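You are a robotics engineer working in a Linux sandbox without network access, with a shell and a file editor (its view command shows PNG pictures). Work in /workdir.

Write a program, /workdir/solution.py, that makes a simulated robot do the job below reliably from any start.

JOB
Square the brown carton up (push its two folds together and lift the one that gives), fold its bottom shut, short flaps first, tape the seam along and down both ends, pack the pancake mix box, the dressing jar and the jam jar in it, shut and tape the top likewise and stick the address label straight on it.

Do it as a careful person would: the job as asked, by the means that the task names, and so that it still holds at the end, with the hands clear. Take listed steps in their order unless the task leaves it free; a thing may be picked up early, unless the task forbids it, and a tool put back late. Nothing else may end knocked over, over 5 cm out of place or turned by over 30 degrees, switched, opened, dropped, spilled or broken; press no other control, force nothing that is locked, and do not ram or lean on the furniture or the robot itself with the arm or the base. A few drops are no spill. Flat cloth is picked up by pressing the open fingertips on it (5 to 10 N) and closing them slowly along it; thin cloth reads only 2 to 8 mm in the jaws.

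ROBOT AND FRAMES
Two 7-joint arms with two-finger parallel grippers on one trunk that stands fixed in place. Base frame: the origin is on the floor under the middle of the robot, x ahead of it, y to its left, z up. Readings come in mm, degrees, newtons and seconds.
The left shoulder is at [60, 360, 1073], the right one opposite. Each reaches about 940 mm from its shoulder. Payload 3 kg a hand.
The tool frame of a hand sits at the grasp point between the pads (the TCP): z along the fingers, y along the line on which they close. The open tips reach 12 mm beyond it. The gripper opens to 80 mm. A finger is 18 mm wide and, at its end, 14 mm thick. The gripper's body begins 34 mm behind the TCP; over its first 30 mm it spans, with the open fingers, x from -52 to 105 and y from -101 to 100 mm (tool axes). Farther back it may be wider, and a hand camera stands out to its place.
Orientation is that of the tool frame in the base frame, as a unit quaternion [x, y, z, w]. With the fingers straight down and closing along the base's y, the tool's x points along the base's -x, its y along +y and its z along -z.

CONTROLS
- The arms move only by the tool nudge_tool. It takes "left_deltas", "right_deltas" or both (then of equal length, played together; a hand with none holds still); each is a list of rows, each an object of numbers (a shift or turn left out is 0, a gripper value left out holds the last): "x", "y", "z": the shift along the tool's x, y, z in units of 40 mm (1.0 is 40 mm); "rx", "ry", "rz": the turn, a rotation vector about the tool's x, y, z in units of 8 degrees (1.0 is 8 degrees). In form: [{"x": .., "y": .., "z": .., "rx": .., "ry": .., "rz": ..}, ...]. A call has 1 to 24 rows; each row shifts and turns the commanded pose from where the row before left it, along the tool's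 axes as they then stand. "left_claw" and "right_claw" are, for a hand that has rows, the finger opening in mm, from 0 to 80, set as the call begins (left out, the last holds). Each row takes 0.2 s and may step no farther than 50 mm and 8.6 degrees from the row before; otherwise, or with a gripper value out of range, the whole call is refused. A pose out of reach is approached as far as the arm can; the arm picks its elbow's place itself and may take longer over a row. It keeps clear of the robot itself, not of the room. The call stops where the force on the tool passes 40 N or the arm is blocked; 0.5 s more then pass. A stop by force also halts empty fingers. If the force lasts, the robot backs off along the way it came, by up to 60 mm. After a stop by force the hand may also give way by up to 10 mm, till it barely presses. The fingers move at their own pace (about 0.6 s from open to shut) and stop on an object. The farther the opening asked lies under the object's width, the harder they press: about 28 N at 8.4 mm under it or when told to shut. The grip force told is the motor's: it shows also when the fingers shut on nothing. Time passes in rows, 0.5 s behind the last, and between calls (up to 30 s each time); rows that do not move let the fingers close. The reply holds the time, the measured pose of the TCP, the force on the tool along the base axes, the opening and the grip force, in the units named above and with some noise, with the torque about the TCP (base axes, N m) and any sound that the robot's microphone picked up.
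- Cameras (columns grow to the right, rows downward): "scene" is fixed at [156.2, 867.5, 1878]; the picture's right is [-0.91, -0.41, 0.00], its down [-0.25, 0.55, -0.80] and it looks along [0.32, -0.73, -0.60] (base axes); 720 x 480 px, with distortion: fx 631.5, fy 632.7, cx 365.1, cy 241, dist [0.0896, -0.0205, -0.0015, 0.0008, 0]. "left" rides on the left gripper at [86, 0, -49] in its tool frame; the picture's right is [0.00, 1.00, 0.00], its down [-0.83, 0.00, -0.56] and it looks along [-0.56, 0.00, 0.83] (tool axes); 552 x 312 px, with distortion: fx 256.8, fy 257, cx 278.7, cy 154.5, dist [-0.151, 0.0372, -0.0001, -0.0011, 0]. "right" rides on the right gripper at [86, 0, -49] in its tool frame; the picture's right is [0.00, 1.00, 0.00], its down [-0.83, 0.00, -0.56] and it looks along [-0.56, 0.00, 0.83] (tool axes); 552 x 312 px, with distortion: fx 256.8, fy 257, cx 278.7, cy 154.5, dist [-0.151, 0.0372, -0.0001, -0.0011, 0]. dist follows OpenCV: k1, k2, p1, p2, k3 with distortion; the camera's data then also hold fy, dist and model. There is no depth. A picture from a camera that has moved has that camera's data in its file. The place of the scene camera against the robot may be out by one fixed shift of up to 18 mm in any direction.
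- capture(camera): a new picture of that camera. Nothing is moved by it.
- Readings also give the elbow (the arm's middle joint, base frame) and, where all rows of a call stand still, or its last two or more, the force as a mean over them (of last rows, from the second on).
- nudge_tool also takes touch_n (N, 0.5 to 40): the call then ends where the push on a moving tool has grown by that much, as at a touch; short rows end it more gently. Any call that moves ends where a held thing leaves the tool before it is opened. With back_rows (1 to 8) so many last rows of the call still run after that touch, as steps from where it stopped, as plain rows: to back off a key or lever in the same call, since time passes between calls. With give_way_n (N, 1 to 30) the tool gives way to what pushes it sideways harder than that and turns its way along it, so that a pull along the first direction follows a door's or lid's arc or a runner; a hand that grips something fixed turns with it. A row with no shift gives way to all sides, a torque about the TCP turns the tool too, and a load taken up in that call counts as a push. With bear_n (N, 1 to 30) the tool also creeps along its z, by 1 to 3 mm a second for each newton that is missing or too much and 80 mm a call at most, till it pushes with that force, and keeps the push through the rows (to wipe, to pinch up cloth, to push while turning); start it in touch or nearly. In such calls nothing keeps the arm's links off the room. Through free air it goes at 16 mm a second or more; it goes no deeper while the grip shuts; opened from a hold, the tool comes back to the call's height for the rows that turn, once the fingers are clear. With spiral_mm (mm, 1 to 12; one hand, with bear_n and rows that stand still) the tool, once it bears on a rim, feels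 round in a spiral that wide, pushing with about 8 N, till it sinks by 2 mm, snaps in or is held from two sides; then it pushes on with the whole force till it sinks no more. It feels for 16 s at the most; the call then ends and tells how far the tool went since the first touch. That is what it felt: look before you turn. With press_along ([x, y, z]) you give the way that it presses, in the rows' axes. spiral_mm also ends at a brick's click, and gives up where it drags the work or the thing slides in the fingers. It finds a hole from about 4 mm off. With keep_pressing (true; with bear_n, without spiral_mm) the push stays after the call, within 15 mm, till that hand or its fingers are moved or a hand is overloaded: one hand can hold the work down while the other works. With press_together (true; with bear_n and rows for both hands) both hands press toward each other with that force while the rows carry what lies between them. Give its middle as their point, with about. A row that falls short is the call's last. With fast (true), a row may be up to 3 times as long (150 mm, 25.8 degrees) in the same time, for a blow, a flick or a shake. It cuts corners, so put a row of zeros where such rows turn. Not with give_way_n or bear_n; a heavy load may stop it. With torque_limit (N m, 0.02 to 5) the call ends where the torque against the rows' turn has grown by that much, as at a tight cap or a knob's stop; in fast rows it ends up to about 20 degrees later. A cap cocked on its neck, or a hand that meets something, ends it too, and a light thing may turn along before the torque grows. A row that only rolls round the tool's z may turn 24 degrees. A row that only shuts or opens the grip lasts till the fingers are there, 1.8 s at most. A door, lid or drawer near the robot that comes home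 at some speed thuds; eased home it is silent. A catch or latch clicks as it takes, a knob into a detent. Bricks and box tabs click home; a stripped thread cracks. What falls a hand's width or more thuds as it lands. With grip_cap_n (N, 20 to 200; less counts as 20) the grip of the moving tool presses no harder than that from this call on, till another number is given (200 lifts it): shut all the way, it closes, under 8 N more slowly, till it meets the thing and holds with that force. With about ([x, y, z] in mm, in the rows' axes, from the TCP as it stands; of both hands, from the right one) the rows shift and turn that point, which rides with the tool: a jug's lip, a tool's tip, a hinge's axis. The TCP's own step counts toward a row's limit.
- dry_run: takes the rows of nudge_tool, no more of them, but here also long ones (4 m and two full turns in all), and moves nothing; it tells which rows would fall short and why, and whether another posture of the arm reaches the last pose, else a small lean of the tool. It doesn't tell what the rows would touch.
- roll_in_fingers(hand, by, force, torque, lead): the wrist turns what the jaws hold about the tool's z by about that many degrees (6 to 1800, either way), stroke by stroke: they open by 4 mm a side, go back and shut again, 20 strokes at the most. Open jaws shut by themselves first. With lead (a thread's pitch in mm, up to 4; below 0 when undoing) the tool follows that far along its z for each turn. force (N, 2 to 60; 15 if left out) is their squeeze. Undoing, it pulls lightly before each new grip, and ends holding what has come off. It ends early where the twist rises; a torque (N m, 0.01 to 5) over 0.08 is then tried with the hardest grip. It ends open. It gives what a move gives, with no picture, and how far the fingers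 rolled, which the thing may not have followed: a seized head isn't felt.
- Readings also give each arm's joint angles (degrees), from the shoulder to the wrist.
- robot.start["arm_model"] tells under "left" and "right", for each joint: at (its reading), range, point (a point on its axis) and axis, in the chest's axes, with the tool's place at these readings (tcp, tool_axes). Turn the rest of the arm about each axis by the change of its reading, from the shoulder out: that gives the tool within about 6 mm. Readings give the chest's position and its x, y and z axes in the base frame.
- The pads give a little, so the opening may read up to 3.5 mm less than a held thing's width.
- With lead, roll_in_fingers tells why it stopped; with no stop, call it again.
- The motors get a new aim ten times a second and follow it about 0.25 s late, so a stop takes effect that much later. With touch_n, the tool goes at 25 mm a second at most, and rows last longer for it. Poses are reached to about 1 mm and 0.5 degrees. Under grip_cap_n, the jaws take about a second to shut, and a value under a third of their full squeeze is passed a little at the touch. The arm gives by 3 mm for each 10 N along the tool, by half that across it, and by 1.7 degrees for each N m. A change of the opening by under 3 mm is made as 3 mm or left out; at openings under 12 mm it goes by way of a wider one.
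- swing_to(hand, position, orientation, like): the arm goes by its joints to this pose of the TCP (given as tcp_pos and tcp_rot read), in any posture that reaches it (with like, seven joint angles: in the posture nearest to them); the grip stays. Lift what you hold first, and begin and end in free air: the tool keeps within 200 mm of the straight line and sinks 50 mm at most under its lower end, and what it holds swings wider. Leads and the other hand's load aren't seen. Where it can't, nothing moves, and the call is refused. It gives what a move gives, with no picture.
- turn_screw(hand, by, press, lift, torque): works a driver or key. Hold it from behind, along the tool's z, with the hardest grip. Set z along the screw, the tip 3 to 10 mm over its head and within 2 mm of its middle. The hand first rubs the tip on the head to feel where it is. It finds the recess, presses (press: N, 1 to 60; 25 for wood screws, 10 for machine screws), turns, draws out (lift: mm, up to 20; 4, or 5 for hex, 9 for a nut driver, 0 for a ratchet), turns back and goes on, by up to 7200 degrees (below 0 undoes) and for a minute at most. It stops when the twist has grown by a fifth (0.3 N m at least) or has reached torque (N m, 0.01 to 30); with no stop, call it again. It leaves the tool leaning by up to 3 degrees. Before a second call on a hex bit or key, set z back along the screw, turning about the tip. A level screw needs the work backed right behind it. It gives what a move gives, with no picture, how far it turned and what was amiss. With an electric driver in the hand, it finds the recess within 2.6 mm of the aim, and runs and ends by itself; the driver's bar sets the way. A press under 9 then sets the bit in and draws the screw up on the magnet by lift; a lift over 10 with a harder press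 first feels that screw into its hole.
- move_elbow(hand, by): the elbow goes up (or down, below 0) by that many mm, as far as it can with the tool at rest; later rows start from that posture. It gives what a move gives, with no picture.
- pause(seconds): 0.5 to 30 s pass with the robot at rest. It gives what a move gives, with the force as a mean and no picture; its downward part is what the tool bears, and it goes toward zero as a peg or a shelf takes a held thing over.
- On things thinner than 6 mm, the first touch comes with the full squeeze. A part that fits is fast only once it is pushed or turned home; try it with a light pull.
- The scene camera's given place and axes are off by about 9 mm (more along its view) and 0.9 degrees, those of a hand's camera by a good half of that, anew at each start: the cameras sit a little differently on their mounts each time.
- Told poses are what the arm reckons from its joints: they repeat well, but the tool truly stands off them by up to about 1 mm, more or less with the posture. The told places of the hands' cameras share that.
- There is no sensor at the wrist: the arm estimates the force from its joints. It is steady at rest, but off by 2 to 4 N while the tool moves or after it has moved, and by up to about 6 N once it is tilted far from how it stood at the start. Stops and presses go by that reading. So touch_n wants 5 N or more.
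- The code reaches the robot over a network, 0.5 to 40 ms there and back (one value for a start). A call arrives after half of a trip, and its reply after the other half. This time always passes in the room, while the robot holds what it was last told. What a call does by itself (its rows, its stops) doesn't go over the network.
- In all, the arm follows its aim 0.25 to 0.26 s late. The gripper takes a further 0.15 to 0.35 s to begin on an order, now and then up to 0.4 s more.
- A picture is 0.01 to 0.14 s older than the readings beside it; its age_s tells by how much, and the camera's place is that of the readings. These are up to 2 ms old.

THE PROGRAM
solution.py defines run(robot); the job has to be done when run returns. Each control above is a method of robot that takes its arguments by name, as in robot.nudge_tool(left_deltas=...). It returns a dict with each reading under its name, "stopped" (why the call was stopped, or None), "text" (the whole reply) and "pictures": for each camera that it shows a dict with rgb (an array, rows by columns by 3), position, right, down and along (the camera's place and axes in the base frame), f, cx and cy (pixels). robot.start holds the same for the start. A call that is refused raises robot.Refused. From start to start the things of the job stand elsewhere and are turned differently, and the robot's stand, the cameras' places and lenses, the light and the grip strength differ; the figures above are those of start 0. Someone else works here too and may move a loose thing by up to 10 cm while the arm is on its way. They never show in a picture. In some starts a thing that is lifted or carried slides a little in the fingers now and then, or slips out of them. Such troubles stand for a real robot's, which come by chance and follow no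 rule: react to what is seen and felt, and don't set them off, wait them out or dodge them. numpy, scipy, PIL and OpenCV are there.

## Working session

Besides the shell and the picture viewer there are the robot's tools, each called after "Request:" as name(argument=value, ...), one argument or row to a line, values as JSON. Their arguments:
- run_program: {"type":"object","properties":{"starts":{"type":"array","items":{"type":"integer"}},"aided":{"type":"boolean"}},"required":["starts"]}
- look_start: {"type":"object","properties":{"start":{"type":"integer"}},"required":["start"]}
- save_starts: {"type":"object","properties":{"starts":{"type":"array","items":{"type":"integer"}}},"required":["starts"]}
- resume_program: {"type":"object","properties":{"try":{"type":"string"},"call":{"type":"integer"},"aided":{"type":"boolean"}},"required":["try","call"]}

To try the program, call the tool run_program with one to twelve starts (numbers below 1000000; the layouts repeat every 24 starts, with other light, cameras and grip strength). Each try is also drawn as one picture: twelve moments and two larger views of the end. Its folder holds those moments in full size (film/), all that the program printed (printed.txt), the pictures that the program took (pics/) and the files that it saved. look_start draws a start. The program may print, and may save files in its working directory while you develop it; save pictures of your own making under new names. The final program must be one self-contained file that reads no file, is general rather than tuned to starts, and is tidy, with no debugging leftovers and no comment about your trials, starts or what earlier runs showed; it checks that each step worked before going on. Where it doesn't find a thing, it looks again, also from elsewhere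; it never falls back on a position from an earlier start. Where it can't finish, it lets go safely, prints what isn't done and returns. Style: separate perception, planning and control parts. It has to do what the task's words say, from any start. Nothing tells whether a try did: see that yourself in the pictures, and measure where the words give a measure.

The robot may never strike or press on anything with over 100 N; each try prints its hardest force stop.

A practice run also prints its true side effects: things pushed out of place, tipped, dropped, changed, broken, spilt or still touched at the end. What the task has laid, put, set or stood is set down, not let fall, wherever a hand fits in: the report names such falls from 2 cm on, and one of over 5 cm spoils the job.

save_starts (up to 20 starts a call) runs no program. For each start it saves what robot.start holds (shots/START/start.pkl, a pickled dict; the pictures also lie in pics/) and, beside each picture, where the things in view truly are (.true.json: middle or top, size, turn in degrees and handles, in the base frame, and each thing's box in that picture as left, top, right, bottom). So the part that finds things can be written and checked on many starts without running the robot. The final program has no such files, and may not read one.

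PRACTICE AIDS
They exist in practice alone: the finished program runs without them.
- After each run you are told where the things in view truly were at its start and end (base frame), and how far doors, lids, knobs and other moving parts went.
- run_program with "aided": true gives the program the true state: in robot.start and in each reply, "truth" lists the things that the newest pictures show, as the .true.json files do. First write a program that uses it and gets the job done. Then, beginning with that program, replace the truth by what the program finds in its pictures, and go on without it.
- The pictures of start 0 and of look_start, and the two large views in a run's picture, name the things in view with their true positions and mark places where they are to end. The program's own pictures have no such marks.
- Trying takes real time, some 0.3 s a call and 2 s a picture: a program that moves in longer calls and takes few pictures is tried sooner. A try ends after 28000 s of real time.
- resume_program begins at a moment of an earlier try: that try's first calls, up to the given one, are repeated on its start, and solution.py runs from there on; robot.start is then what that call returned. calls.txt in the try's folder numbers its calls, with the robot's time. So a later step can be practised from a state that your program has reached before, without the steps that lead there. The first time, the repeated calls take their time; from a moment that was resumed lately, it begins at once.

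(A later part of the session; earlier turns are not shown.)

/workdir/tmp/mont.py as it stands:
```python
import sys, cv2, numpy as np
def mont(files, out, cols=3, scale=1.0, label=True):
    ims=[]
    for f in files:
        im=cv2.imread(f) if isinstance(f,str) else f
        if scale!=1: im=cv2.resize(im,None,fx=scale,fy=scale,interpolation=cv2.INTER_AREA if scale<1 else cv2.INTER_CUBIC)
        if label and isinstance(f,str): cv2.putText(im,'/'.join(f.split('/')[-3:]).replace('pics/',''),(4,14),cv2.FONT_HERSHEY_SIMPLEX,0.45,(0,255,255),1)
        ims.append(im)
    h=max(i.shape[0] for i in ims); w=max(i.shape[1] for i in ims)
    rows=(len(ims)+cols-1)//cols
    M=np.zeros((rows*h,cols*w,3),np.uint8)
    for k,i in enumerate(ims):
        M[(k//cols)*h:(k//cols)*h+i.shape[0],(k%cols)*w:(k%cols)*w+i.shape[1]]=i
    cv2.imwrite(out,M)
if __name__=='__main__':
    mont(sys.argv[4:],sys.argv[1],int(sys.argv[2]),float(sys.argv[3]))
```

View /workdir/tmp/m1.png

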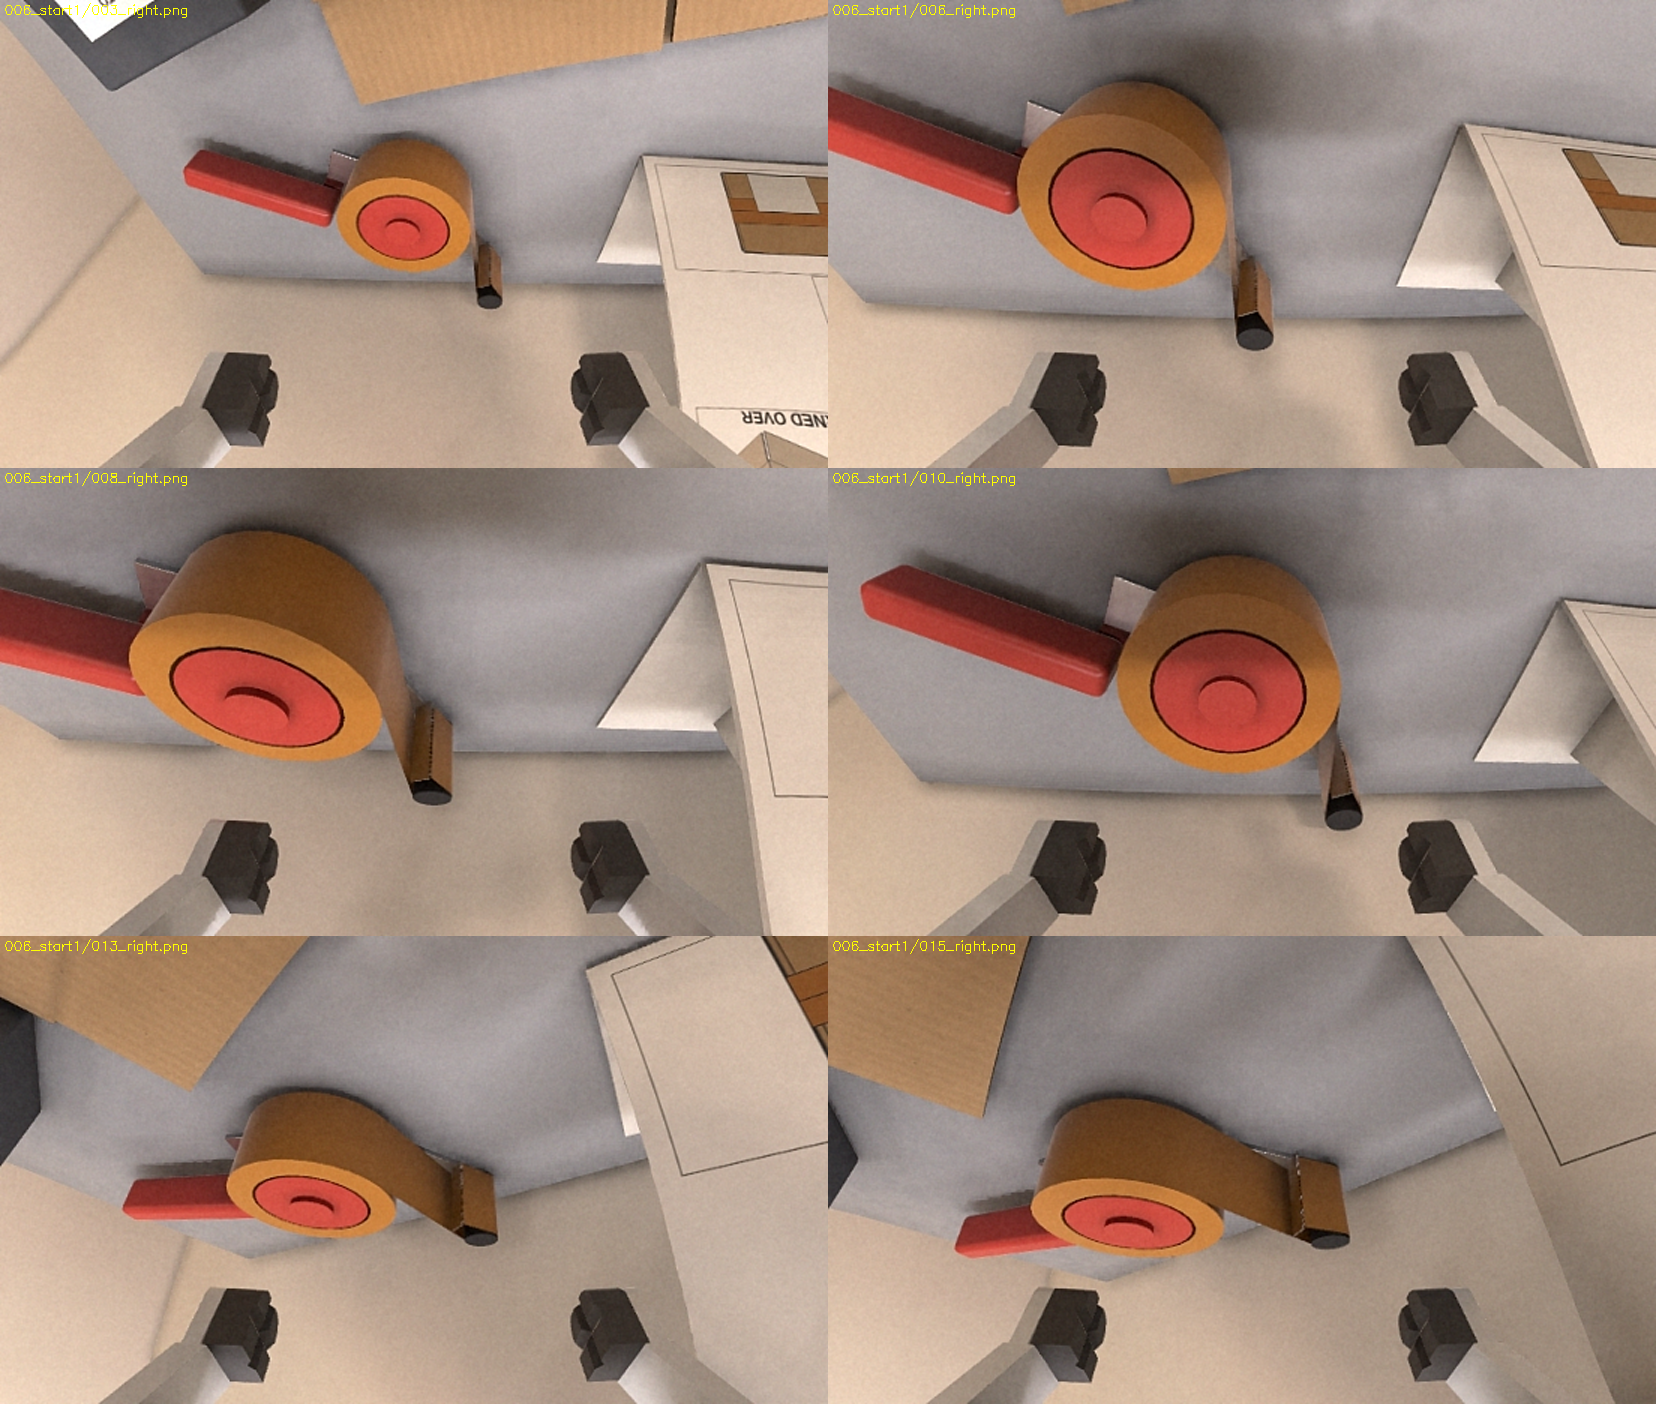

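```bash
cd /workdir; grep dict_keys runs/004_start8/printed.txt | head -1 | cut -c380-; cat > dev/base.py <<'E'
import math, time, json
import numpy as np
import cv2
from scipy.spatial.transform import Rotation as Rot
np.set_printoptions(precision=1, suppress=True, linewidth=200)
A = lambda *v: np.array(v, float)
def unit(v):
    v = np.asarray(v, float)
    return v / np.linalg.norm(v)

def frame(z, y=None, x=None):
    z = unit(z)
    if y is not None:
        y = np.asarray(y, float); y = unit(y - z * (y @ z)); x = np.cross(y, z)
    else:
        x = np.asarray(x, float); x = unit(x - z * (x @ z)); y = np.cross(z, x)
    return np.column_stack([x, y, z])
def rot(axis, deg): return Rot.from_rotvec(unit(axis) * math.radians(deg)).as_matrix()
DOWN = frame([0, 0, -1], y=[0, 1, 0])
CAM_POS = np.array([86., 0, -49])
CAM_R = frame([-0.5638, 0, 0.8259], x=[0, 1, 0])
H = ('left', 'right')

class Bot:
    def __init__(s, robot):
        s.r = robot
        s.last = dict(robot.start)
        s.T = {t['name']: t for t in robot.start.get('truth', [])}
        s.cmd = {h: s.pose(h) for h in H}
    def pose(s, h):
        return np.array(s.last[h + '_tcp_pos'], float), Rot.from_quat(s.last[h + '_tcp_rot']).as_matrix()
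    def F(s, h): return np.array(s.last[h + '_contact_force'])
    def take(s, rep):
        s.last.update(rep)
        for t in rep.get('truth', []): s.T[t['name']] = t
        return rep
    def rows(s, p0, R0, path):
        out = []
        for p, R in path:
            d = R0.T @ (p - p0) / 40
            w = Rot.from_matrix(R0.T @ R).as_rotvec(degrees=True) / 8
            out.append(dict(x=d[0], y=d[1], z=d[2], rx=w[0], ry=w[1], rz=w[2]))
            p0, R0 = p, R
        return [{k: float(v) for k, v in r.items()} for r in out]
    def go(s, step=45, turn=8, claw={}, opts={}, **way):
        """way: hand=[(p,R),...] equal lengths"""
        cur = {h: s.pose(h) for h in way}; paths = {h: [] for h in way}; start = dict(cur)
        for k in range(len(next(iter(way.values())))):
            n = 1; seg = {}
            for h in way:
                p0, R0 = cur[h]; p1, R1 = way[h][k]
                p1 = p0 if p1 is None else np.asarray(p1, float); R1 = R0 if R1 is None else R1
                w = Rot.from_matrix(R0.T @ R1).as_rotvec()
                n = max(n, math.ceil(np.linalg.norm(p1 - p0) / step), math.ceil(np.degrees(np.linalg.norm(w)) / turn))
                seg[h] = p0, R0, p1, w; cur[h] = p1, R1
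            for h, (p0, R0, p1, w) in seg.items():
                paths[h] += [(p0 + (p1 - p0) * i / n, R0 @ Rot.from_rotvec(w * i / n).as_matrix()) for i in range(1, n + 1)]
        N = len(paths[h])
        for i in range(0, N, 24):
            a = {h + '_deltas': s.rows(*(s.pose(h) if i == 0 else paths[h][i - 1]), paths[h][i:i + 24]) for h in way}
            a.update({h + '_claw': v for h, v in claw.items()})
            rep = s.take(s.r.nudge_tool(**a, **opts))
            if rep['stopped']: print('stopped', rep['stopped']); break
        s.err = {h: s.pose(h)[0] - cur[h][0] for h in way}
        for h in way:
            if np.linalg.norm(s.err[h]) > 6 and not rep['stopped']: print('  miss', h, s.err[h], s.last[h + '_joint angles'])
        snd = [l for l in rep['text'].split('\n') if 'sound' in l or 'heard' in l]
        if snd: print(snd)
        return rep
    def move(s, h, p, R=None, claw=None, step=45, turn=8, **kw):
        return s.go(step, turn, {} if claw is None else {h: claw}, kw, **{h: [(p, R)]})
    def grip(s, h, w, **kw):
        return s.take(s.r.nudge_tool(**{h + '_deltas': [{}], h + '_claw': w}, **kw))
    def swing(s, h, p, R, **kw):
        return s.take(s.r.swing_to(hand=h, position=[float(v) for v in p], orientation=[float(v) for v in Rot.from_matrix(R).as_quat()], **kw))
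    def cap(s, c='scene'): return s.take(s.r.capture(camera=c))
    def look(s, h, eye, at, right):
        R = frame(np.asarray(at, float) - eye, x=right) @ CAM_R.T
        s.move(h, np.asarray(eye, float) - R @ CAM_POS, R)
        return s.cap(h)
    def st(s, tag='', cam=None):
        if cam: s.cap(cam)
        print(tag, 't%.0f' % s.last['clock'], *[f"{h[0].upper()} {s.pose(h)[0]} F{s.F(h)} w{s.last[h+'_width']}" for h in H])
        if cam:
            c = s.T.get('brown carton', {})
            print('     ', c.get('centre'), c.get('yaw'), c.get('tilt'), {''.join(w[0] for w in n.split()[2:]): t['now'] for n, t in s.T.items() if 'now' in t})
E
cat dev/base.py > solution.py; cat >> solution.py <<'E'

def run(robot):
    b = Bot(robot)
    b.go(claw=dict(left=0, right=30), left=[([500, 200, 1050], DOWN)], right=[([690, -330, 850], DOWN)])
    rep = b.move('right', [690, -330, 755], step=5, touch_n=6)
    print(rep['text'], list(rep.get('pictures', {})), 'truth' in rep)
    b.st('touch')
    b.take(robot.nudge_tool(right_deltas=[{}, {}, {}])); b.st('zero rows')
    b.take(robot.nudge_tool(right_deltas=[{'z': 0.05}, {}, {}])); b.st('2 deeper')
    b.take(robot.nudge_tool(right_deltas=[{}, {}, {}])); b.st('zero rows')
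    b.take(robot.nudge_tool(right_deltas=[{'x': 0.25, 'y': 0.05}] * 10)); b.st('drag', 'scene')
    p = b.pose('right')[0]
    b.move('right', p + [0, 0, 100]); b.st('up', 'right')
E
```

```text
of", 'chest position', 'chest axes', 'truth', 'pictures']) []
```

Request:
run_program(
  starts=[7],
  aided=true,
)

```text
start 7: the program ran to its end; ended at 13 s after 9 calls; force stops 0; side effects: none; picture: runs/007_start7/film.png
truly, at the start (base frame, mm): brown carton middle [707.0, -255.0, 742.0], turned -90.0 degrees; pancake mix box middle [638.0, 47.0, 761.0], turned -108.0 degrees; brown carton inside top [662.0, -255.0, 818.0], turned -90.0 degrees; dressing jar middle [617.0, -99.0, 772.0], turned -44.0 degrees; jam jar middle [784.0, 63.0, 772.0], turned 93.0 degrees; address label middle [687.0, -615.0, 815.0], turned -90.0 degrees; brown carton back bottom flap middle [618.0, -405.0, 751.0], turned to 0.0 degrees (shut 90.0, open 0.0); brown carton right bottom flap middle [622.0, -435.0, 744.0], turned to -0.0 degrees (shut 90.0, open 0.0); brown carton back wall middle [707.0, -405.0, 751.0], turned to 178.0 degrees (shut 90.0, open 0.0); brown carton front bottom flap middle [618.0, -255.0, 742.0], turned to 0.0 degrees (shut 90.0, open 0.0); brown carton left bottom flap middle [622.0, -225.0, 748.0], turned to 0.0 degrees (shut 90.0, open 0.0); brown carton left wall middle [707.0, -225.0, 748.0], turned to 2.0 degrees (shut 90.0, open 0.0); brown carton back top flap middle [796.0, -405.0, 751.0], turned to 0.0 degrees (shut 90.0, open 0.0); label feeder middle [713.0, -615.0, 777.0], turned -90.0 degrees; brown carton front top flap middle [796.0, -255.0, 742.0], turned to 0.0 degrees (shut 90.0, open 0.0); brown carton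 left top flap middle [792.0, -225.0, 748.0], turned to 0.0 degrees (shut 90.0, open 0.0)
truly, at the end (base frame, mm): brown carton middle [635.0, -241.0, 742.0], turned -91.0 degrees; pancake mix box middle [638.0, 47.0, 761.0], turned -108.0 degrees; brown carton inside top [591.0, -240.0, 818.0], turned -91.0 degrees; dressing jar middle [617.0, -99.0, 772.0], turned -44.0 degrees; jam jar middle [784.0, 63.0, 772.0], turned 93.0 degrees; address label middle [687.0, -615.0, 815.0], turned -90.0 degrees; brown carton back bottom flap middle [545.0, -390.0, 751.0], turned to 0.0 degrees (shut 90.0, open 0.0); brown carton back wall middle [634.0, -391.0, 751.0], turned to 178.0 degrees (shut 90.0, open 0.0); brown carton front bottom flap middle [546.0, -240.0, 742.0], turned to 0.1 degrees (shut 90.0, open 0.0); brown carton left bottom flap middle [551.0, -210.0, 748.0], turned to 0.0 degrees (shut 90.0, open 0.0); brown carton left wall middle [636.0, -211.0, 748.0], turned to 2.0 degrees (shut 90.0, open 0.0); brown carton right bottom flap middle [549.0, -420.0, 744.0], turned to 0.0 degrees (shut 90.0, open 0.0); brown carton back top flap middle [723.0, -392.0, 751.0], turned to 0.0 degrees (shut 90.0, open 0.0); brown carton front top flap middle [724.0, -242.0, 742.0], turned to 0.0 degrees (shut 90.0, open 0.0); brown carton left top flap middle [721.0, -212.0, 748.0], turned to 0.0 degrees (shut 90.0, open 0.0); label feeder middle [713.0, -615.0, 777.0], turned -90.0 degrees
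truly, parts that move: brown carton back bottom flap turns from 90 (shut) to 0 (open) degrees: 0 at the start, 0 to 0 on the way, 0 at the end; brown carton right bottom flap turns from 90 (shut) to 0 (open) degrees: -0 at the start, -0 to -0 on the way, 0 at the end; brown carton back wall turns from 90 (shut) to 0 (open) degrees: 178 at the start, 178 to 178 on the way, 178 at the end; brown carton front bottom flap turns from 90 (shut) to 0 (open) degrees: 0 at the start, 0 to 0.1 on the way, 0.1 at the end; brown carton left bottom flap turns from 90 (shut) to 0 (open) degrees: 0 at the start, 0 to 0 on the way, 0 at the end; brown carton left wall turns from 90 (shut) to 0 (open) degrees: 2 at the start, 2 to 2 on the way, 2 at the end; brown carton back top flap turns from 90 (shut) to 0 (open) degrees: 0 at the start, 0 to 0 on the way, 0 at the end; brown carton front top flap turns from 90 (shut) to 0 (open) degrees: 0 at the start, 0 to 0 on the way, 0 at the end
stopped stopped in row 20 (right hand): the force on the tool changed by as much as was asked; the commanded pose now lies on the row's line, as far along as the tool got
clock: 6.0
left_tcp_pos: [499.6, 200.2, 1050.3]
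left_tcp_rot: [0.001, 1.0, 0.0, 0.002]
left_contact_force: [1.3, 0.6, 0.4]
left_wrist_torque: [0.03, 0.16, -0.12]
left_width: 0.0
left_grip_force: 27.9
left_joint angles: [22.9, -12.4, -2.8, 135.7, -0.8, 56.5, 20.4]
left_elbow: [73.1, 358.9, 1398.9]
right_tcp_pos: [689.8, -330.1, 765.1]
right_tcp_rot: [0.0, 1.0, 0.0, 0.001]
right_contact_force: [-0.2, -0.5, -1.0]
right_wrist_torque: [0.06, 0.09, -0.02]
right_width: 29.8
right_grip_force: 0.2
right_joint angles: [1.1, 41.4, 1.6, 107.1, -2.0, 31.5, 4.0]
right_elbow: [330.9, -352.0, 1256.0]
right joints allow a turn about the tool's z of: [150.0, -250.0]
chest position: [0.1, -0.1, 1073.0]
chest axes: [[1.0, 0.0, 0.0], [0.0, 1.0, 0.0], [0.0, 0.0, 1.0]]
stopped in row 20 (right hand): the force on the tool changed by as much as was asked; the commanded pose now lies on the row's line, as far along as the tool got [] True
touch t6 L [ 499.6  200.2 1050.3] F[1.3 0.6 0.4] w0.0 R [ 689.8 -330.1  765.1] F[-0.2 -0.5 -1. ] w29.8
zero rows t7 L [ 499.6  200.3 1050.4] F[1.4 0.6 0.4] w0.0 R [ 689.8 -330.1  765.1] F[-0.1 -0.3 -0.9] w29.8
2 deeper t8 L [ 499.5  200.3 1050.4] F[1.3 0.7 0.5] w0.0 R [ 689.9 -330.1  765. ] F[-1.7 -0.4  2.8] w29.8
zero rows t10 L [ 499.5  200.3 1050.4] F[1.3 0.6 0.4] w0.0 R [ 689.9 -330.1  765. ] F[-1.4 -0.5  2.8] w29.8
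drag t12 L [ 499.6  200.3 1050.3] F[1.6 1.  0.5] w0.0 R [ 590.3 -310.1  764.9] F[ 2.5 -1.2  4.1] w29.8
      [636.0, -241.0, 742.0] -91.0 0 {'bbf': 0.0, 'rbf': 0.0, 'bw': 178.0, 'fbf': 0.1, 'lbf': 0.0, 'lw': 2.0, 'btf': 0.0, 'ftf': 0.0, 'ltf': 0.0}
up t13 L [ 499.8  200.1 1050.3] F[1.2 0.6 1.1] w0.0 R [ 589.9 -310.1  862.7] F[ 0.7  0.3 -1.7] w29.8
      [635.0, -241.0, 742.0] -91.0 0 {'bbf': 0.0, 'rbf': 0.0, 'bw': 178.0, 'fbf': 0.1, 'lbf': 0.0, 'lw': 2.0, 'btf': 0.0, 'ftf': 0.0, 'ltf': 0.0}
```

```bash
cd /workdir; python3 - <<'E'
s=open('dev/base.py').read()
s=s.replace("cur = {h: s.pose(h) for h in way}; paths","cur = {h: s.cmd[h] for h in way}; paths")
s=s.replace("s.rows(*(s.pose(h) if i == 0 else paths[h][i - 1]), paths[h][i:i + 24])","s.rows(*(s.cmd[h] if i == 0 else paths[h][i - 1]), paths[h][i:i + 24])")
s=s.replace("""            if rep['stopped']: print('stopped', rep['stopped']); break
""","""            if rep['stopped']: print('stopped', rep['stopped'][:110]); break
        for h in way:
            s.cmd[h] = s.pose(h) if rep['stopped'] or 'bear_n' in opts or np.linalg.norm(s.pose(h)[0] - cur[h][0]) > 14 else cur[h]
""")
s=s.replace("""    def swing(s, h, p, R, **kw):
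        return s.take(s.r.swing_to(hand=h, position=[float(v) for v in p], orientation=[float(v) for v in Rot.from_matrix(R).as_quat()], **kw))""","""    def swing(s, h, p, R, **kw):
        rep = s.take(s.r.swing_to(hand=h, position=[float(v) for v in p], orientation=[float(v) for v in Rot.from_matrix(R).as_quat()], **kw))
        s.cmd[h] = s.pose(h); return rep""")
s=s.replace("""        snd = [l for l in rep['text'].split('\\n') if 'sound' in l or 'heard' in l]
        if snd: print(snd)""","""        snd = [l for l in rep['text'].split('\\n') if not l.startswith(('left', 'right', 'chest', 'clock', 'stopped'))]
        if snd: print('  TEXT', snd)""")
open('dev/base.py','w').write(s)
E
cat dev/base.py > solution.py; cat >> solution.py <<'E'

def run(robot):
    b = Bot(robot)
    b.go(claw=dict(left=0, right=30), left=[([500, 200, 1050], DOWN)], right=[([707, -330, 800], DOWN)])
    b.move('right', [707, -330, 761], step=5); b.st('press')
    b.move('right', [680, -305, 761], step=3); b.st('drag')
    b.move('right', [680, -305, 850], claw=0); b.st('up', 'right')
    c = np.array(b.T['brown carton']['centre'])
    RR = frame([0, 0, -1], x=[0, 1, 0]); RL = rot([1, 0, 0], -20) @ frame([0, 0, -1], x=[0, -1, 0])
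    yl = c[1] + 105; yr = c[1] - 255; x = c[0]
    b.go(left=[([x, yl + 25, 900], RL)], right=[([x, yr - 16, 900], RR)])
    b.go(step=10, left=[([x, yl + 25, 757], RL)], right=[([x, yr - 16, 754], RR)]); b.st('down', 'scene')
    b.go(step=2, left=[([x, yl + 12, 757], RL)], right=[([x, yr - 8, 754], RR)]); b.st('in', 'scene')
    for a in [4, 8, 12, 20, 30, 40, 50]:
        y = c[1] - 105 - 150 * math.cos(math.radians(a)) - 9 + 3; z = 754 + 150 * math.sin(math.radians(a - 2))
        b.move('right', [x, y, z], step=3); b.st('arc %d' % a, 'scene')
    b.move('right', b.cmd['right'][0] + [0, -40, 0], step=3); b.st('back', 'scene')
    b.go(left=[([x, yl + 25, 950], RL)], right=[([x, yr - 16, 950], RR)]); b.st('off', 'scene')
    b.take(robot.pause(seconds=20)); b.st('later', 'scene')
E
```

```text
(no output)
```

Request:
run_program(
  starts=[11],
  aided=true,
)

```text
start 11: the program ran to its end; ended at 58 s after 30 calls; force stops 2, the hardest at 41 N; side effects: none; picture: runs/008_start11/film.png
truly, at the start (base frame, mm): brown carton middle [707.0, -255.0, 742.0], turned -90.0 degrees; pancake mix box middle [578.0, 11.0, 761.0], turned 94.0 degrees; brown carton inside top [662.0, -255.0, 818.0], turned -90.0 degrees; dressing jar middle [779.0, -50.0, 772.0], turned 37.0 degrees; jam jar middle [723.0, 80.0, 772.0], turned -146.0 degrees; address label middle [687.0, -615.0, 815.0], turned -90.0 degrees; brown carton back bottom flap middle [618.0, -405.0, 751.0], turned to 0.0 degrees (shut 90.0, open 0.0); brown carton right bottom flap middle [622.0, -435.0, 744.0], turned to -0.0 degrees (shut 90.0, open 0.0); brown carton front bottom flap middle [618.0, -255.0, 742.0], turned to 0.0 degrees (shut 90.0, open 0.0); brown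 carton left bottom flap middle [622.0, -225.0, 748.0], turned to 0.0 degrees (shut 90.0, open 0.0); brown carton back wall middle [707.0, -405.0, 751.0], turned to 178.0 degrees (shut 90.0, open 0.0); brown carton right wall middle [707.0, -435.0, 744.0], turned to 2.0 degrees (shut 90.0, open 0.0); brown carton left wall middle [707.0, -225.0, 748.0], turned to 2.0 degrees (shut 90.0, open 0.0)
truly, at the end (base frame, mm): brown carton middle [683.0, -236.0, 742.0], turned -90.0 degrees; pancake mix box middle [578.0, 11.0, 761.0], turned 94.0 degrees; brown carton inside top [638.0, -236.0, 818.0], turned -90.0 degrees; dressing jar middle [779.0, -49.0, 772.0], turned 38.0 degrees; jam jar middle [723.0, 80.0, 772.0], turned -146.0 degrees; address label middle [687.0, -614.0, 815.0], turned -90.0 degrees; label feeder middle [713.0, -615.0, 777.0], turned -90.0 degrees; brown carton left wall middle [683.0, -206.0, 748.0], turned to 2.0 degrees (shut 90.0, open 0.0); brown carton right wall middle [684.0, -416.0, 744.0], turned to 2.0 degrees (shut 90.0, open 0.0); brown carton back wall middle [683.0, -386.0, 751.0], turned to 178.0 degrees (shut 90.0, open 0.0); brown carton left top flap middle [768.0, -206.0, 748.0], turned to 0.0 degrees (shut 90.0, open 0.0); brown carton left bottom flap middle [598.0, -206.0, 748.0], turned to 0.0 degrees (shut 90.0, open 0.0); brown carton right bottom flap middle [599.0, -416.0, 744.0], turned to -0.0 degrees (shut 90.0, open 0.0); brown carton right top flap middle [769.0, -416.0, 744.0], turned to -0.0 degrees (shut 90.0, open 0.0); brown carton back bottom flap middle [595.0, -386.0, 751.0], turned to 0.0 degrees (shut 90.0, open 0.0); brown carton back top flap middle [772.0, -386.0, 751.0], turned to 0.0 degrees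 (shut 90.0, open 0.0)
truly, parts that move: brown carton back bottom flap turns from 90 (shut) to 0 (open) degrees: 0 at the start, 0 to 0 on the way, 0 at the end; brown carton right bottom flap turns from 90 (shut) to 0 (open) degrees: -0 at the start, -0 to -0 on the way, -0 at the end; brown carton front bottom flap turns from 90 (shut) to 0 (open) degrees: 0 at the start, 0 to 0.1 on the way, 0.1 at the end; brown carton left bottom flap turns from 90 (shut) to 0 (open) degrees: 0 at the start, 0 to 0 on the way, 0 at the end; brown carton back wall turns from 90 (shut) to 0 (open) degrees: 178 at the start, 178 to 178 on the way, 178 at the end; brown carton right wall turns from 90 (shut) to 0 (open) degrees: 2 at the start, 2 to 2 on the way, 2 at the end; brown carton left wall turns from 90 (shut) to 0 (open) degrees: 2 at the start, 2 to 2 on the way, 2 at the end; brown carton back top flap turns from 90 (shut) to 0 (open) degrees: 0 at the start, 0 to 0 on the way, 0 at the end
arc 12 t23 L [ 683.7 -119.   757.4] F[ 0.   1.7 -1.3] w0.0 R [ 682.6 -494.6  781.2] F[0.1 0.1 1.1] w0.0
      [683.0, -236.0, 742.0] -90.0 0 {'bbf': 0.0, 'rbf': -0.0, 'fbf': 0.1, 'lbf': 0.0, 'bw': 178.0, 'rw': 2.0, 'lw': 2.0, 'btf': 0.0, 'ftf': 0.0, 'ltf': 0.0, 'rtf': -0.0}
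  TEXT ['stops so far: 2, the hardest at 41 N']
arc 20 t25 L [ 683.7 -119.1  757.4] F[ 0.   2.  -1.6] w0.0 R [ 682.4 -489.3  801.2] F[-0.3  0.6  0.9] w0.0
      [683.0, -236.0, 742.0] -90.0 0 {'bbf': 0.0, 'rbf': -0.0, 'fbf': 0.1, 'lbf': 0.0, 'bw': 178.0, 'rw': 2.0, 'lw': 2.0, 'btf': 0.0, 'ftf': 0.0, 'ltf': 0.0, 'rtf': -0.0}
  TEXT ['stops so far: 2, the hardest at 41 N']
arc 30 t28 L [ 683.7 -119.   757.3] F[ 0.   1.9 -1.6] w0.0 R [ 682.1 -479.2  825.3] F[ 0.1 -1.4 -0.3] w0.0
      [683.0, -236.0, 742.0] -90.0 0 {'bbf': 0.0, 'rbf': -0.0, 'fbf': 0.1, 'lbf': 0.0, 'bw': 178.0, 'rw': 2.0, 'lw': 2.0, 'btf': 0.0, 'ftf': 0.0, 'ltf': 0.0, 'rtf': -0.0}
  TEXT ['stops so far: 2, the hardest at 41 N']
arc 40 t30 L [ 683.7 -119.   757.3] F[ 0.   1.8 -1.7] w0.0 R [ 682.4 -464.2  847.4] F[ 0.5 -2.9  0.4] w0.0
      [683.0, -236.0, 742.0] -90.0 0 {'bbf': 0.0, 'rbf': -0.0, 'fbf': 0.1, 'lbf': 0.0, 'bw': 178.0, 'rw': 2.0, 'lw': 2.0, 'btf': 0.0, 'ftf': 0.0, 'ltf': 0.0, 'rtf': -0.0}
  TEXT ['stops so far: 2, the hardest at 41 N']
arc 50 t32 L [ 683.7 -118.9  757.4] F[ 0.1  1.4 -2. ] w0.0 R [ 681.9 -445.4  866.4] F[0.6 1.2 1.8] w0.0
      [683.0, -236.0, 742.0] -90.0 0 {'bbf': 0.0, 'rbf': -0.0, 'fbf': 0.1, 'lbf': 0.0, 'bw': 178.0, 'rw': 2.0, 'lw': 2.0, 'btf': 0.0, 'ftf': 0.0, 'ltf': 0.0, 'rtf': -0.0}
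  TEXT ['stops so far: 2, the hardest at 41 N']
back t36 L [ 683.7 -119.   757.4] F[ 0.   1.5 -1.8] w0.0 R [ 681.8 -485.3  867. ] F[ 0.5 -0.5 -0.8] w0.0
      [683.0, -236.0, 742.0] -90.0 0 {'bbf': 0.0, 'rbf': -0.0, 'fbf': 0.1, 'lbf': 0.0, 'bw': 178.0, 'rw': 2.0, 'lw': 2.0, 'btf': 0.0, 'ftf': 0.0, 'ltf': 0.0, 'rtf': -0.0}
  TEXT ['stops so far: 2, the hardest at 41 N']
off t38 L [ 682.9 -106.4  950.6] F[ 0.   1.1 -1.9] w0.0 R [ 681.5 -510.1  951. ] F[-0.4 -0.5 -0.2] w0.0
      [683.0, -236.0, 742.0] -90.0 0 {'bbf': 0.0, 'rbf': -0.0, 'fbf': 0.1, 'lbf': 0.0, 'bw': 178.0, 'rw': 2.0, 'lw': 2.0, 'btf': 0.0, 'ftf': 0.0, 'ltf': 0.0, 'rtf': -0.0}
later t58 L [ 683.2 -106.5  950.6] F[ 0.   1.1 -2. ] w0.0 R [ 681.7 -510.1  950.9] F[-0.3 -0.5 -0.6] w0.0
      [683.0, -236.0, 742.0] -90.0 0 {'bbf': 0.0, 'rbf': -0.0, 'fbf': 0.1, 'lbf': 0.0, 'bw': 178.0, 'rw': 2.0, 'lw': 2.0, 'btf': 0.0, 'ftf': 0.0, 'ltf': 0.0, 'rtf': -0.0}
```

```bash
cd /workdir; head -22 runs/008_start11/printed.txt | grep -v bbf | cut -c1-250; ls runs/008_start11/pics | grep png | tr '\n' ' '; python3 tmp/mont.py tmp/m1.png 2 1 $(ls runs/008_start11/pics/*_scene.png | sed -n '2p;4p')
```

```text
press t4 L [ 499.3  200.2 1050. ] F[-0.2 -1.3 -0.5] w0.0 R [ 707.3 -330.   765.1] F[-4.7 -0.3 10.5] w29.4
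drag t8 L [ 499.5  200.1 1049.9] F[-0.2 -1.3 -0.7] w0.0 R [ 681.5 -306.5  765.2] F[ 3.1 -1.1  8.2] w29.6
up t9 L [ 499.6  200.1 1049.8] F[-0.5 -1.  -0.2] w0.0 R [ 679.3 -305.4  849.5] F[ 2.3 -0.5 -0.6] w0.0
stopped stopped in row 15 (right hand): the force on the tool passed its limit at 40 N (the readings are from after th
  TEXT ['stops so far: 1, the hardest at 40 N']
down t16 L [ 683.3 -105.8  770.4] F[ 0.7  0.1 -2.2] w0.0 R [ 682.6 -507.   770.4] F[ 1.1 -0.5  0.5] w0.0
  miss right [ 1.1 -8.9 14.9] [1.7, 43.6, -15.2, 104.6, 16.7, 33.1, 67.3]
  TEXT ['stops so far: 1, the hardest at 40 N']
in t19 L [ 683.2 -118.9  757.9] F[ 0.   1.7 -1. ] w0.0 R [ 684.1 -507.9  768.9] F[ -7.2 -11.8  27.8] w0.0
stopped stopped in row 4 (right hand): the force on the tool passed its limit at 41 N (the readings are from after the
  TEXT ['stops so far: 2, the hardest at 41 N']
arc 4 t20 L [ 683.9 -118.9  757.4] F[ 0.2  1.  -1.3] w0.0 R [ 684.9 -504.1  767. ] F[ 1.6  2.9 -2.3] w0.0
  TEXT ['stops so far: 2, the hardest at 41 N']
arc 8 t22 L [ 683.8 -119.   757.4] F[ 0.1  1.4 -1.1] w0.0 R [ 682.8 -496.6  770.4] F[0.1 0.1 0.4] w0.0
  TEXT ['stops so far: 2, the hardest at 41 N']
arc 12 t23 L [ 683.7 -119.   757.4] F[ 0.   1.7 -1.3] w0.0 R [ 682.6 -494.6  781.2] F[0.1 0.1 1.1] w0.0
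000_left.png 000_right.png 000_scene.png 006_right.png 010_scene.png 012_scene.png 014_scene.png 016_scene.png 018_scene.png 020_scene.png 022_scene.png 024_scene.png 026_scene.png 028_scene.png 030_scene.png 033_scene.png 
```

View /workdir/tmp/m1.png

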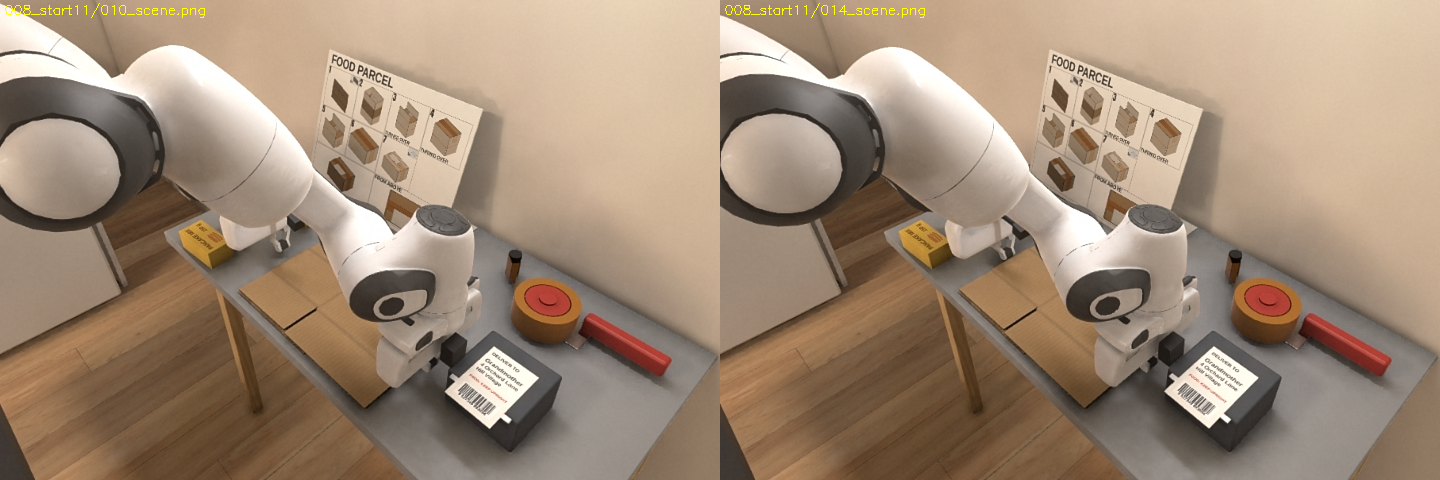

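```bash
cd /workdir; sed -i "s/'clock', 'stopped'))/'clock', 'stop'))/" dev/base.py; cat dev/base.py > solution.py; cat >> solution.py <<'E'

def run(robot):
    b = Bot(robot)
    b.move('left', [480, 120, 1000], DOWN, claw=40)
    b.look('right', A(480, -170, 1050), [480, 120, 1050], [1, 0, 0])
    b.move('left', [480, 120, 1000], rot([0, 0, 1], 90) @ DOWN); b.cap('right')
    b.move('left', [480, 120, 1000], rot([0, 0, 1], -90) @ DOWN); b.cap('right')
    b.move('left', [480, 50, 1050], frame([0, -1, 0], y=[1, 0, 0]), claw=0); b.cap('right')
    print(b.pose('left'))
    b.go(claw=dict(left=0, right=30), left=[([500, 200, 1050], DOWN)], right=[([707, -330, 900], DOWN)])
    b.move('right', [707, -330, 790])
    b.move('right', [707, -330, 761], step=5); b.st('press')
    b.move('right', [680, -295, 761], step=3); b.st('drag')
    b.move('right', [680, -295, 850], claw=0); b.st('up', 'right')
    c = np.array(b.T['brown carton']['centre'])
    RR = frame([0, 0, -1], x=[0, 1, 0]); RL = rot([1, 0, 0], -10) @ frame([0, 0, -1], x=[0, -1, 0])
    yl = c[1] + 105; yr = c[1] - 255; x = c[0]
    b.go(left=[([x, yl + 18, 900], RL)], right=[([x, yr - 14, 900], RR)])
    b.go(step=10, left=[([x, yl + 18, 756], RL)], right=[([x, yr - 14, 754], RR)]); b.st('down', 'scene')
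    b.go(step=2, left=[([x, yl + 10, 756], RL)], right=[([x, yr - 8, 754], RR)]); b.st('in', 'scene')
    for a in [4, 8, 12, 20, 30, 40, 50]:
        y = c[1] - 105 - 150 * math.cos(math.radians(a)) - 9 + 4; z = 754 + 150 * math.sin(math.radians(a - 2))
        b.move('right', [x, y, z], step=3); b.st('arc %d' % a, 'scene')
    b.move('right', b.cmd['right'][0] + [0, -40, 0], step=3); b.st('back', 'scene')
    b.go(left=[([x, yl + 25, 950], RL)], right=[([x, yr - 16, 950], RR)]); b.st('off', 'scene')
    b.take(robot.pause(seconds=20)); b.st('later', 'scene')
E
```

```text
(no output)
```

Request:
run_program(
  starts=[11],
  aided=true,
)

```text
start 11: the program ran to its end; ended at 75 s after 40 calls; force stops 1, the hardest at 40 N; side effects: none; picture: runs/009_start11/film.png
truly, at the start (base frame, mm): brown carton middle [707.0, -255.0, 742.0], turned -90.0 degrees; pancake mix box middle [578.0, 11.0, 761.0], turned 94.0 degrees; brown carton inside top [662.0, -255.0, 818.0], turned -90.0 degrees; dressing jar middle [779.0, -50.0, 772.0], turned 37.0 degrees; jam jar middle [723.0, 80.0, 772.0], turned -146.0 degrees; address label middle [687.0, -615.0, 815.0], turned -90.0 degrees; brown carton back bottom flap middle [618.0, -405.0, 751.0], turned to 0.0 degrees (shut 90.0, open 0.0); brown carton right bottom flap middle [622.0, -435.0, 744.0], turned to -0.0 degrees (shut 90.0, open 0.0); brown carton front bottom flap middle [618.0, -255.0, 742.0], turned to 0.0 degrees (shut 90.0, open 0.0); brown carton left bottom flap middle [622.0, -225.0, 748.0], turned to 0.0 degrees (shut 90.0, open 0.0); brown carton back wall middle [707.0, -405.0, 751.0], turned to 178.0 degrees (shut 90.0, open 0.0); brown carton right wall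 middle [707.0, -435.0, 744.0], turned to 2.0 degrees (shut 90.0, open 0.0); brown carton left wall middle [707.0, -225.0, 748.0], turned to 2.0 degrees (shut 90.0, open 0.0)
truly, at the end (base frame, mm): brown carton middle [685.0, -215.0, 742.0], turned -91.0 degrees; pancake mix box middle [578.0, 11.0, 761.0], turned 94.0 degrees; brown carton inside top [641.0, -215.0, 818.0], turned -91.0 degrees; dressing jar middle [779.0, -49.0, 772.0], turned 38.0 degrees; jam jar middle [723.0, 80.0, 772.0], turned -146.0 degrees; address label middle [687.0, -615.0, 815.0], turned -90.0 degrees; label feeder middle [713.0, -615.0, 777.0], turned -90.0 degrees; brown carton left wall middle [686.0, -185.0, 748.0], turned to 2.0 degrees (shut 90.0, open 0.0); brown carton right wall middle [684.0, -395.0, 744.0], turned to 2.0 degrees (shut 90.0, open 0.0); brown carton left bottom flap middle [601.0, -184.0, 748.0], turned to 0.2 degrees (shut 90.0, open 0.0); brown carton back wall middle [684.0, -365.0, 751.0], turned to 178.0 degrees (shut 90.0, open 0.0); brown carton left top flap middle [771.0, -186.0, 748.0], turned to 0.2 degrees (shut 90.0, open 0.0); brown carton right bottom flap middle [599.0, -394.0, 744.0], turned to -0.0 degrees (shut 90.0, open 0.0); brown carton right top flap middle [769.0, -396.0, 744.0], turned to -0.0 degrees (shut 90.0, open 0.0); brown carton back bottom flap middle [595.0, -364.0, 751.0], turned to 0.4 degrees (shut 90.0, open 0.0); brown carton back top flap middle [773.0, -366.0, 751.0], turned to 0.4 degrees (shut 90.0, open 0.0)
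truly, parts that move: brown carton back bottom flap turns from 90 (shut) to 0 (open) degrees: 0 at the start, 0 to 0.4 on the way, 0.4 at the end; brown carton right bottom flap turns from 90 (shut) to 0 (open) degrees: -0 at the start, -0 to -0 on the way, -0 at the end; brown carton front bottom flap turns from 90 (shut) to 0 (open) degrees: 0 at the start, 0 to 0.1 on the way, 0 at the end; brown carton left bottom flap turns from 90 (shut) to 0 (open) degrees: 0 at the start, 0 to 0.2 on the way, 0.2 at the end; brown carton back wall turns from 90 (shut) to 0 (open) degrees: 178 at the start, 177.9 to 178 on the way, 178 at the end; brown carton right wall turns from 90 (shut) to 0 (open) degrees: 2 at the start, 2 to 2.1 on the way, 2 at the end; brown carton left wall turns from 90 (shut) to 0 (open) degrees: 2 at the start, 2 to 2.1 on the way, 2 at the end; brown carton left top flap turns from 90 (shut) to 0 (open) degrees: 0 at the start, 0 to 0.2 on the way, 0.2 at the end
.0] -90.0 4 {'bbf': 0.0, 'rbf': -0.0, 'fbf': 0.1, 'lbf': 0.0, 'bw': 178.0, 'rw': 2.0, 'lw': 2.0, 'ltf': 0.0, 'ftf': 0.1, 'btf': 0.0, 'rtf': -0.0}
  miss right [-1.1 -6.   0.1] [23.1, 45.5, -36.7, 105.4, 38.7, 42.5, 55.0]
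arc 20 t43 L [ 683.1 -109.3  755.2] F[-1.5 10.6 -0.9] w0.0 R [ 680.9 -485.   800.5] F[  0.2 -11.1   1.5] w0.0
      [683.0, -224.0, 755.0] -90.0 7 {'bbf': 0.0, 'rbf': -0.0, 'fbf': 0.1, 'lbf': 0.0, 'bw': 178.0, 'rw': 2.0, 'lw': 2.0, 'ltf': 0.0, 'ftf': 0.1, 'btf': 0.0, 'rtf': -0.0}
  miss right [-0.6 -9.7  2.4] [25.3, 42.4, -38.5, 106.6, 36.6, 44.1, 57.0]
arc 30 t45 L [ 683.9 -106.7  755. ] F[-2.  15.5  0.6] w0.0 R [ 681.4 -477.6  826.8] F[  0.2 -16.4   2.6] w0.0
      [684.0, -220.0, 763.0] -90.0 12 {'bbf': 0.0, 'rbf': -0.0, 'fbf': 0.1, 'lbf': 0.0, 'bw': 178.0, 'rw': 2.0, 'lw': 2.0, 'ltf': 0.0, 'ftf': 0.1, 'btf': 0.0, 'rtf': -0.0}
  miss right [ -1.  -14.4   3.7] [28.7, 40.2, -41.5, 107.6, 35.7, 45.7, 58.7]
arc 40 t48 L [ 685.  -102.3  754.9] F[-1.1 22.   0.3] w0.0 R [ 681.  -467.3  850. ] F[ -0.1 -27.1   7. ] w0.0
      [685.0, -214.0, 770.0] -91.0 15 {'bbf': 0.0, 'rbf': -0.0, 'fbf': 0.1, 'lbf': 0.0, 'bw': 178.0, 'rw': 2.0, 'lw': 2.0, 'ltf': 0.0, 'ftf': 0.1, 'btf': 0.0, 'rtf': -0.0}
stopped stopped in row 7 (right hand): the force on the tool passed its limit at 40 N (the readings are from after the
arc 50 t49 L [685.9 -97.8 754.6] F[-0.2  2.7 -1.3] w0.0 R [ 681.1 -462.6  858.2] F[ 0.2 -4.1  1.1] w9.0
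      [685.0, -210.0, 769.0] -91.0 15 {'bbf': 0.0, 'rbf': -0.0, 'fbf': 0.1, 'lbf': 0.0, 'bw': 177.9, 'rw': 2.1, 'lw': 2.1, 'ltf': 0.0, 'ftf': 0.1, 'btf': 0.0, 'rtf': -0.0}
back t53 L [686.5 -98.7 754.8] F[-0.7  0.7 -0.3] w0.0 R [ 681.2 -501.5  857.8] F[-1.2  1.9  1. ] w0.0
      [685.0, -215.0, 742.0] -91.0 0 {'bbf': 0.0, 'rbf': -0.0, 'fbf': 0.0, 'lbf': 0.2, 'bw': 178.0, 'rw': 2.0, 'lw': 2.0, 'ltf': 0.2, 'ftf': 0.0, 'btf': 0.0, 'rtf': -0.0}
  miss left [ 4.1 11.1 -1.4] [39.0, 45.3, -7.3, 70.4, 14.6, 60.3, 117.3]
off t54 L [686.1 -86.9 948.6] F[-0.6  0.7 -0.5] w0.0 R [ 681.3 -498.   949.2] F[1.1 1.  1.7] w0.0
      [685.0, -215.0, 742.0] -91.0 0 {'bbf': 0.4, 'rbf': -0.0, 'fbf': 0.0, 'lbf': 0.2, 'bw': 178.0, 'rw': 2.0, 'lw': 2.0, 'ltf': 0.2, 'ftf': 0.0, 'btf': 0.4, 'rtf': -0.0}
later t75 L [686.1 -87.3 948.4] F[-0.6  0.8 -1. ] w0.0 R [ 681.4 -498.2  948.9] F[1.1 1.  1.5] w0.0
      [685.0, -215.0, 742.0] -91.0 0 {'bbf': 0.4, 'rbf': -0.0, 'fbf': 0.0, 'lbf': 0.2, 'bw': 178.0, 'rw': 2.0, 'lw': 2.0, 'ltf': 0.2, 'ftf': 0.0, 'btf': 0.4, 'rtf': -0.0}
```

```bash
cd /workdir; python3 tmp/mont.py tmp/m1.png 2 1.5 $(ls runs/009_start11/pics/*_right.png | sed -n '2,5p'); head -12 runs/009_start11/printed.txt | cut -c1-150
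```

```text
(array([ 480.1,   49.8, 1050.9]), array([[ 0.,  1.,  0.],
       [ 0.,  0., -1.],
       [-1.,  0., -0.]]))
press t24 L [ 499.7  200.  1050.4] F[0. 0. 0.] w0.0 R [ 706.  -329.5  765. ] F[-4.9  0.2 11. ] w29.6
drag t28 L [ 499.8  199.9 1050.3] F[-0.1  0.1  0. ] w0.0 R [ 681.1 -297.3  765.2] F[ 1.5 -3.8  9.1] w29.6
up t29 L [ 500.3  199.7 1050.1] F[-0.6 -0.1  0.1] w0.0 R [ 679.4 -295.9  848.5] F[-0.2 -2.1  0.3] w0.0
      [682.0, -228.0, 742.0] -90.0 0 {'bbf': 0.0, 'rbf': -0.0, 'fbf': 0.1, 'lbf': 0.0, 'bw': 178.0, 'rw': 2.0, 'lw': 2.0, 'ltf': 0.0, 'ftf': 0.1, 'btf
down t35 L [ 682.  -105.2  755.5] F[-0.1  1.  -0.8] w0.0 R [ 681.2 -497.6  754.1] F[ 0.  -1.8 -0.8] w0.0
      [682.0, -228.0, 742.0] -90.0 0 {'bbf': 0.0, 'rbf': -0.0, 'fbf': 0.1, 'lbf': 0.0, 'bw': 178.0, 'rw': 2.0, 'lw': 2.0, 'ltf': 0.0, 'ftf': 0.1, 'btf
in t37 L [ 681.9 -112.4  755.5] F[-1.   2.4 -1.8] w0.0 R [ 681.1 -491.8  753.7] F[-0.5 -1.9 -0.2] w0.0
      [682.0, -228.0, 742.0] -90.0 0 {'bbf': 0.0, 'rbf': -0.0, 'fbf': 0.1, 'lbf': 0.0, 'bw': 178.0, 'rw': 2.0, 'lw': 2.0, 'ltf': 0.0, 'ftf': 0.1, 'btf
arc 4 t38 L [ 682.5 -110.9  755.6] F[-1.   5.1 -2.3] w0.0 R [ 680.6 -490.   758.3] F[-0.6 -5.7 -1.2] w0.0
```

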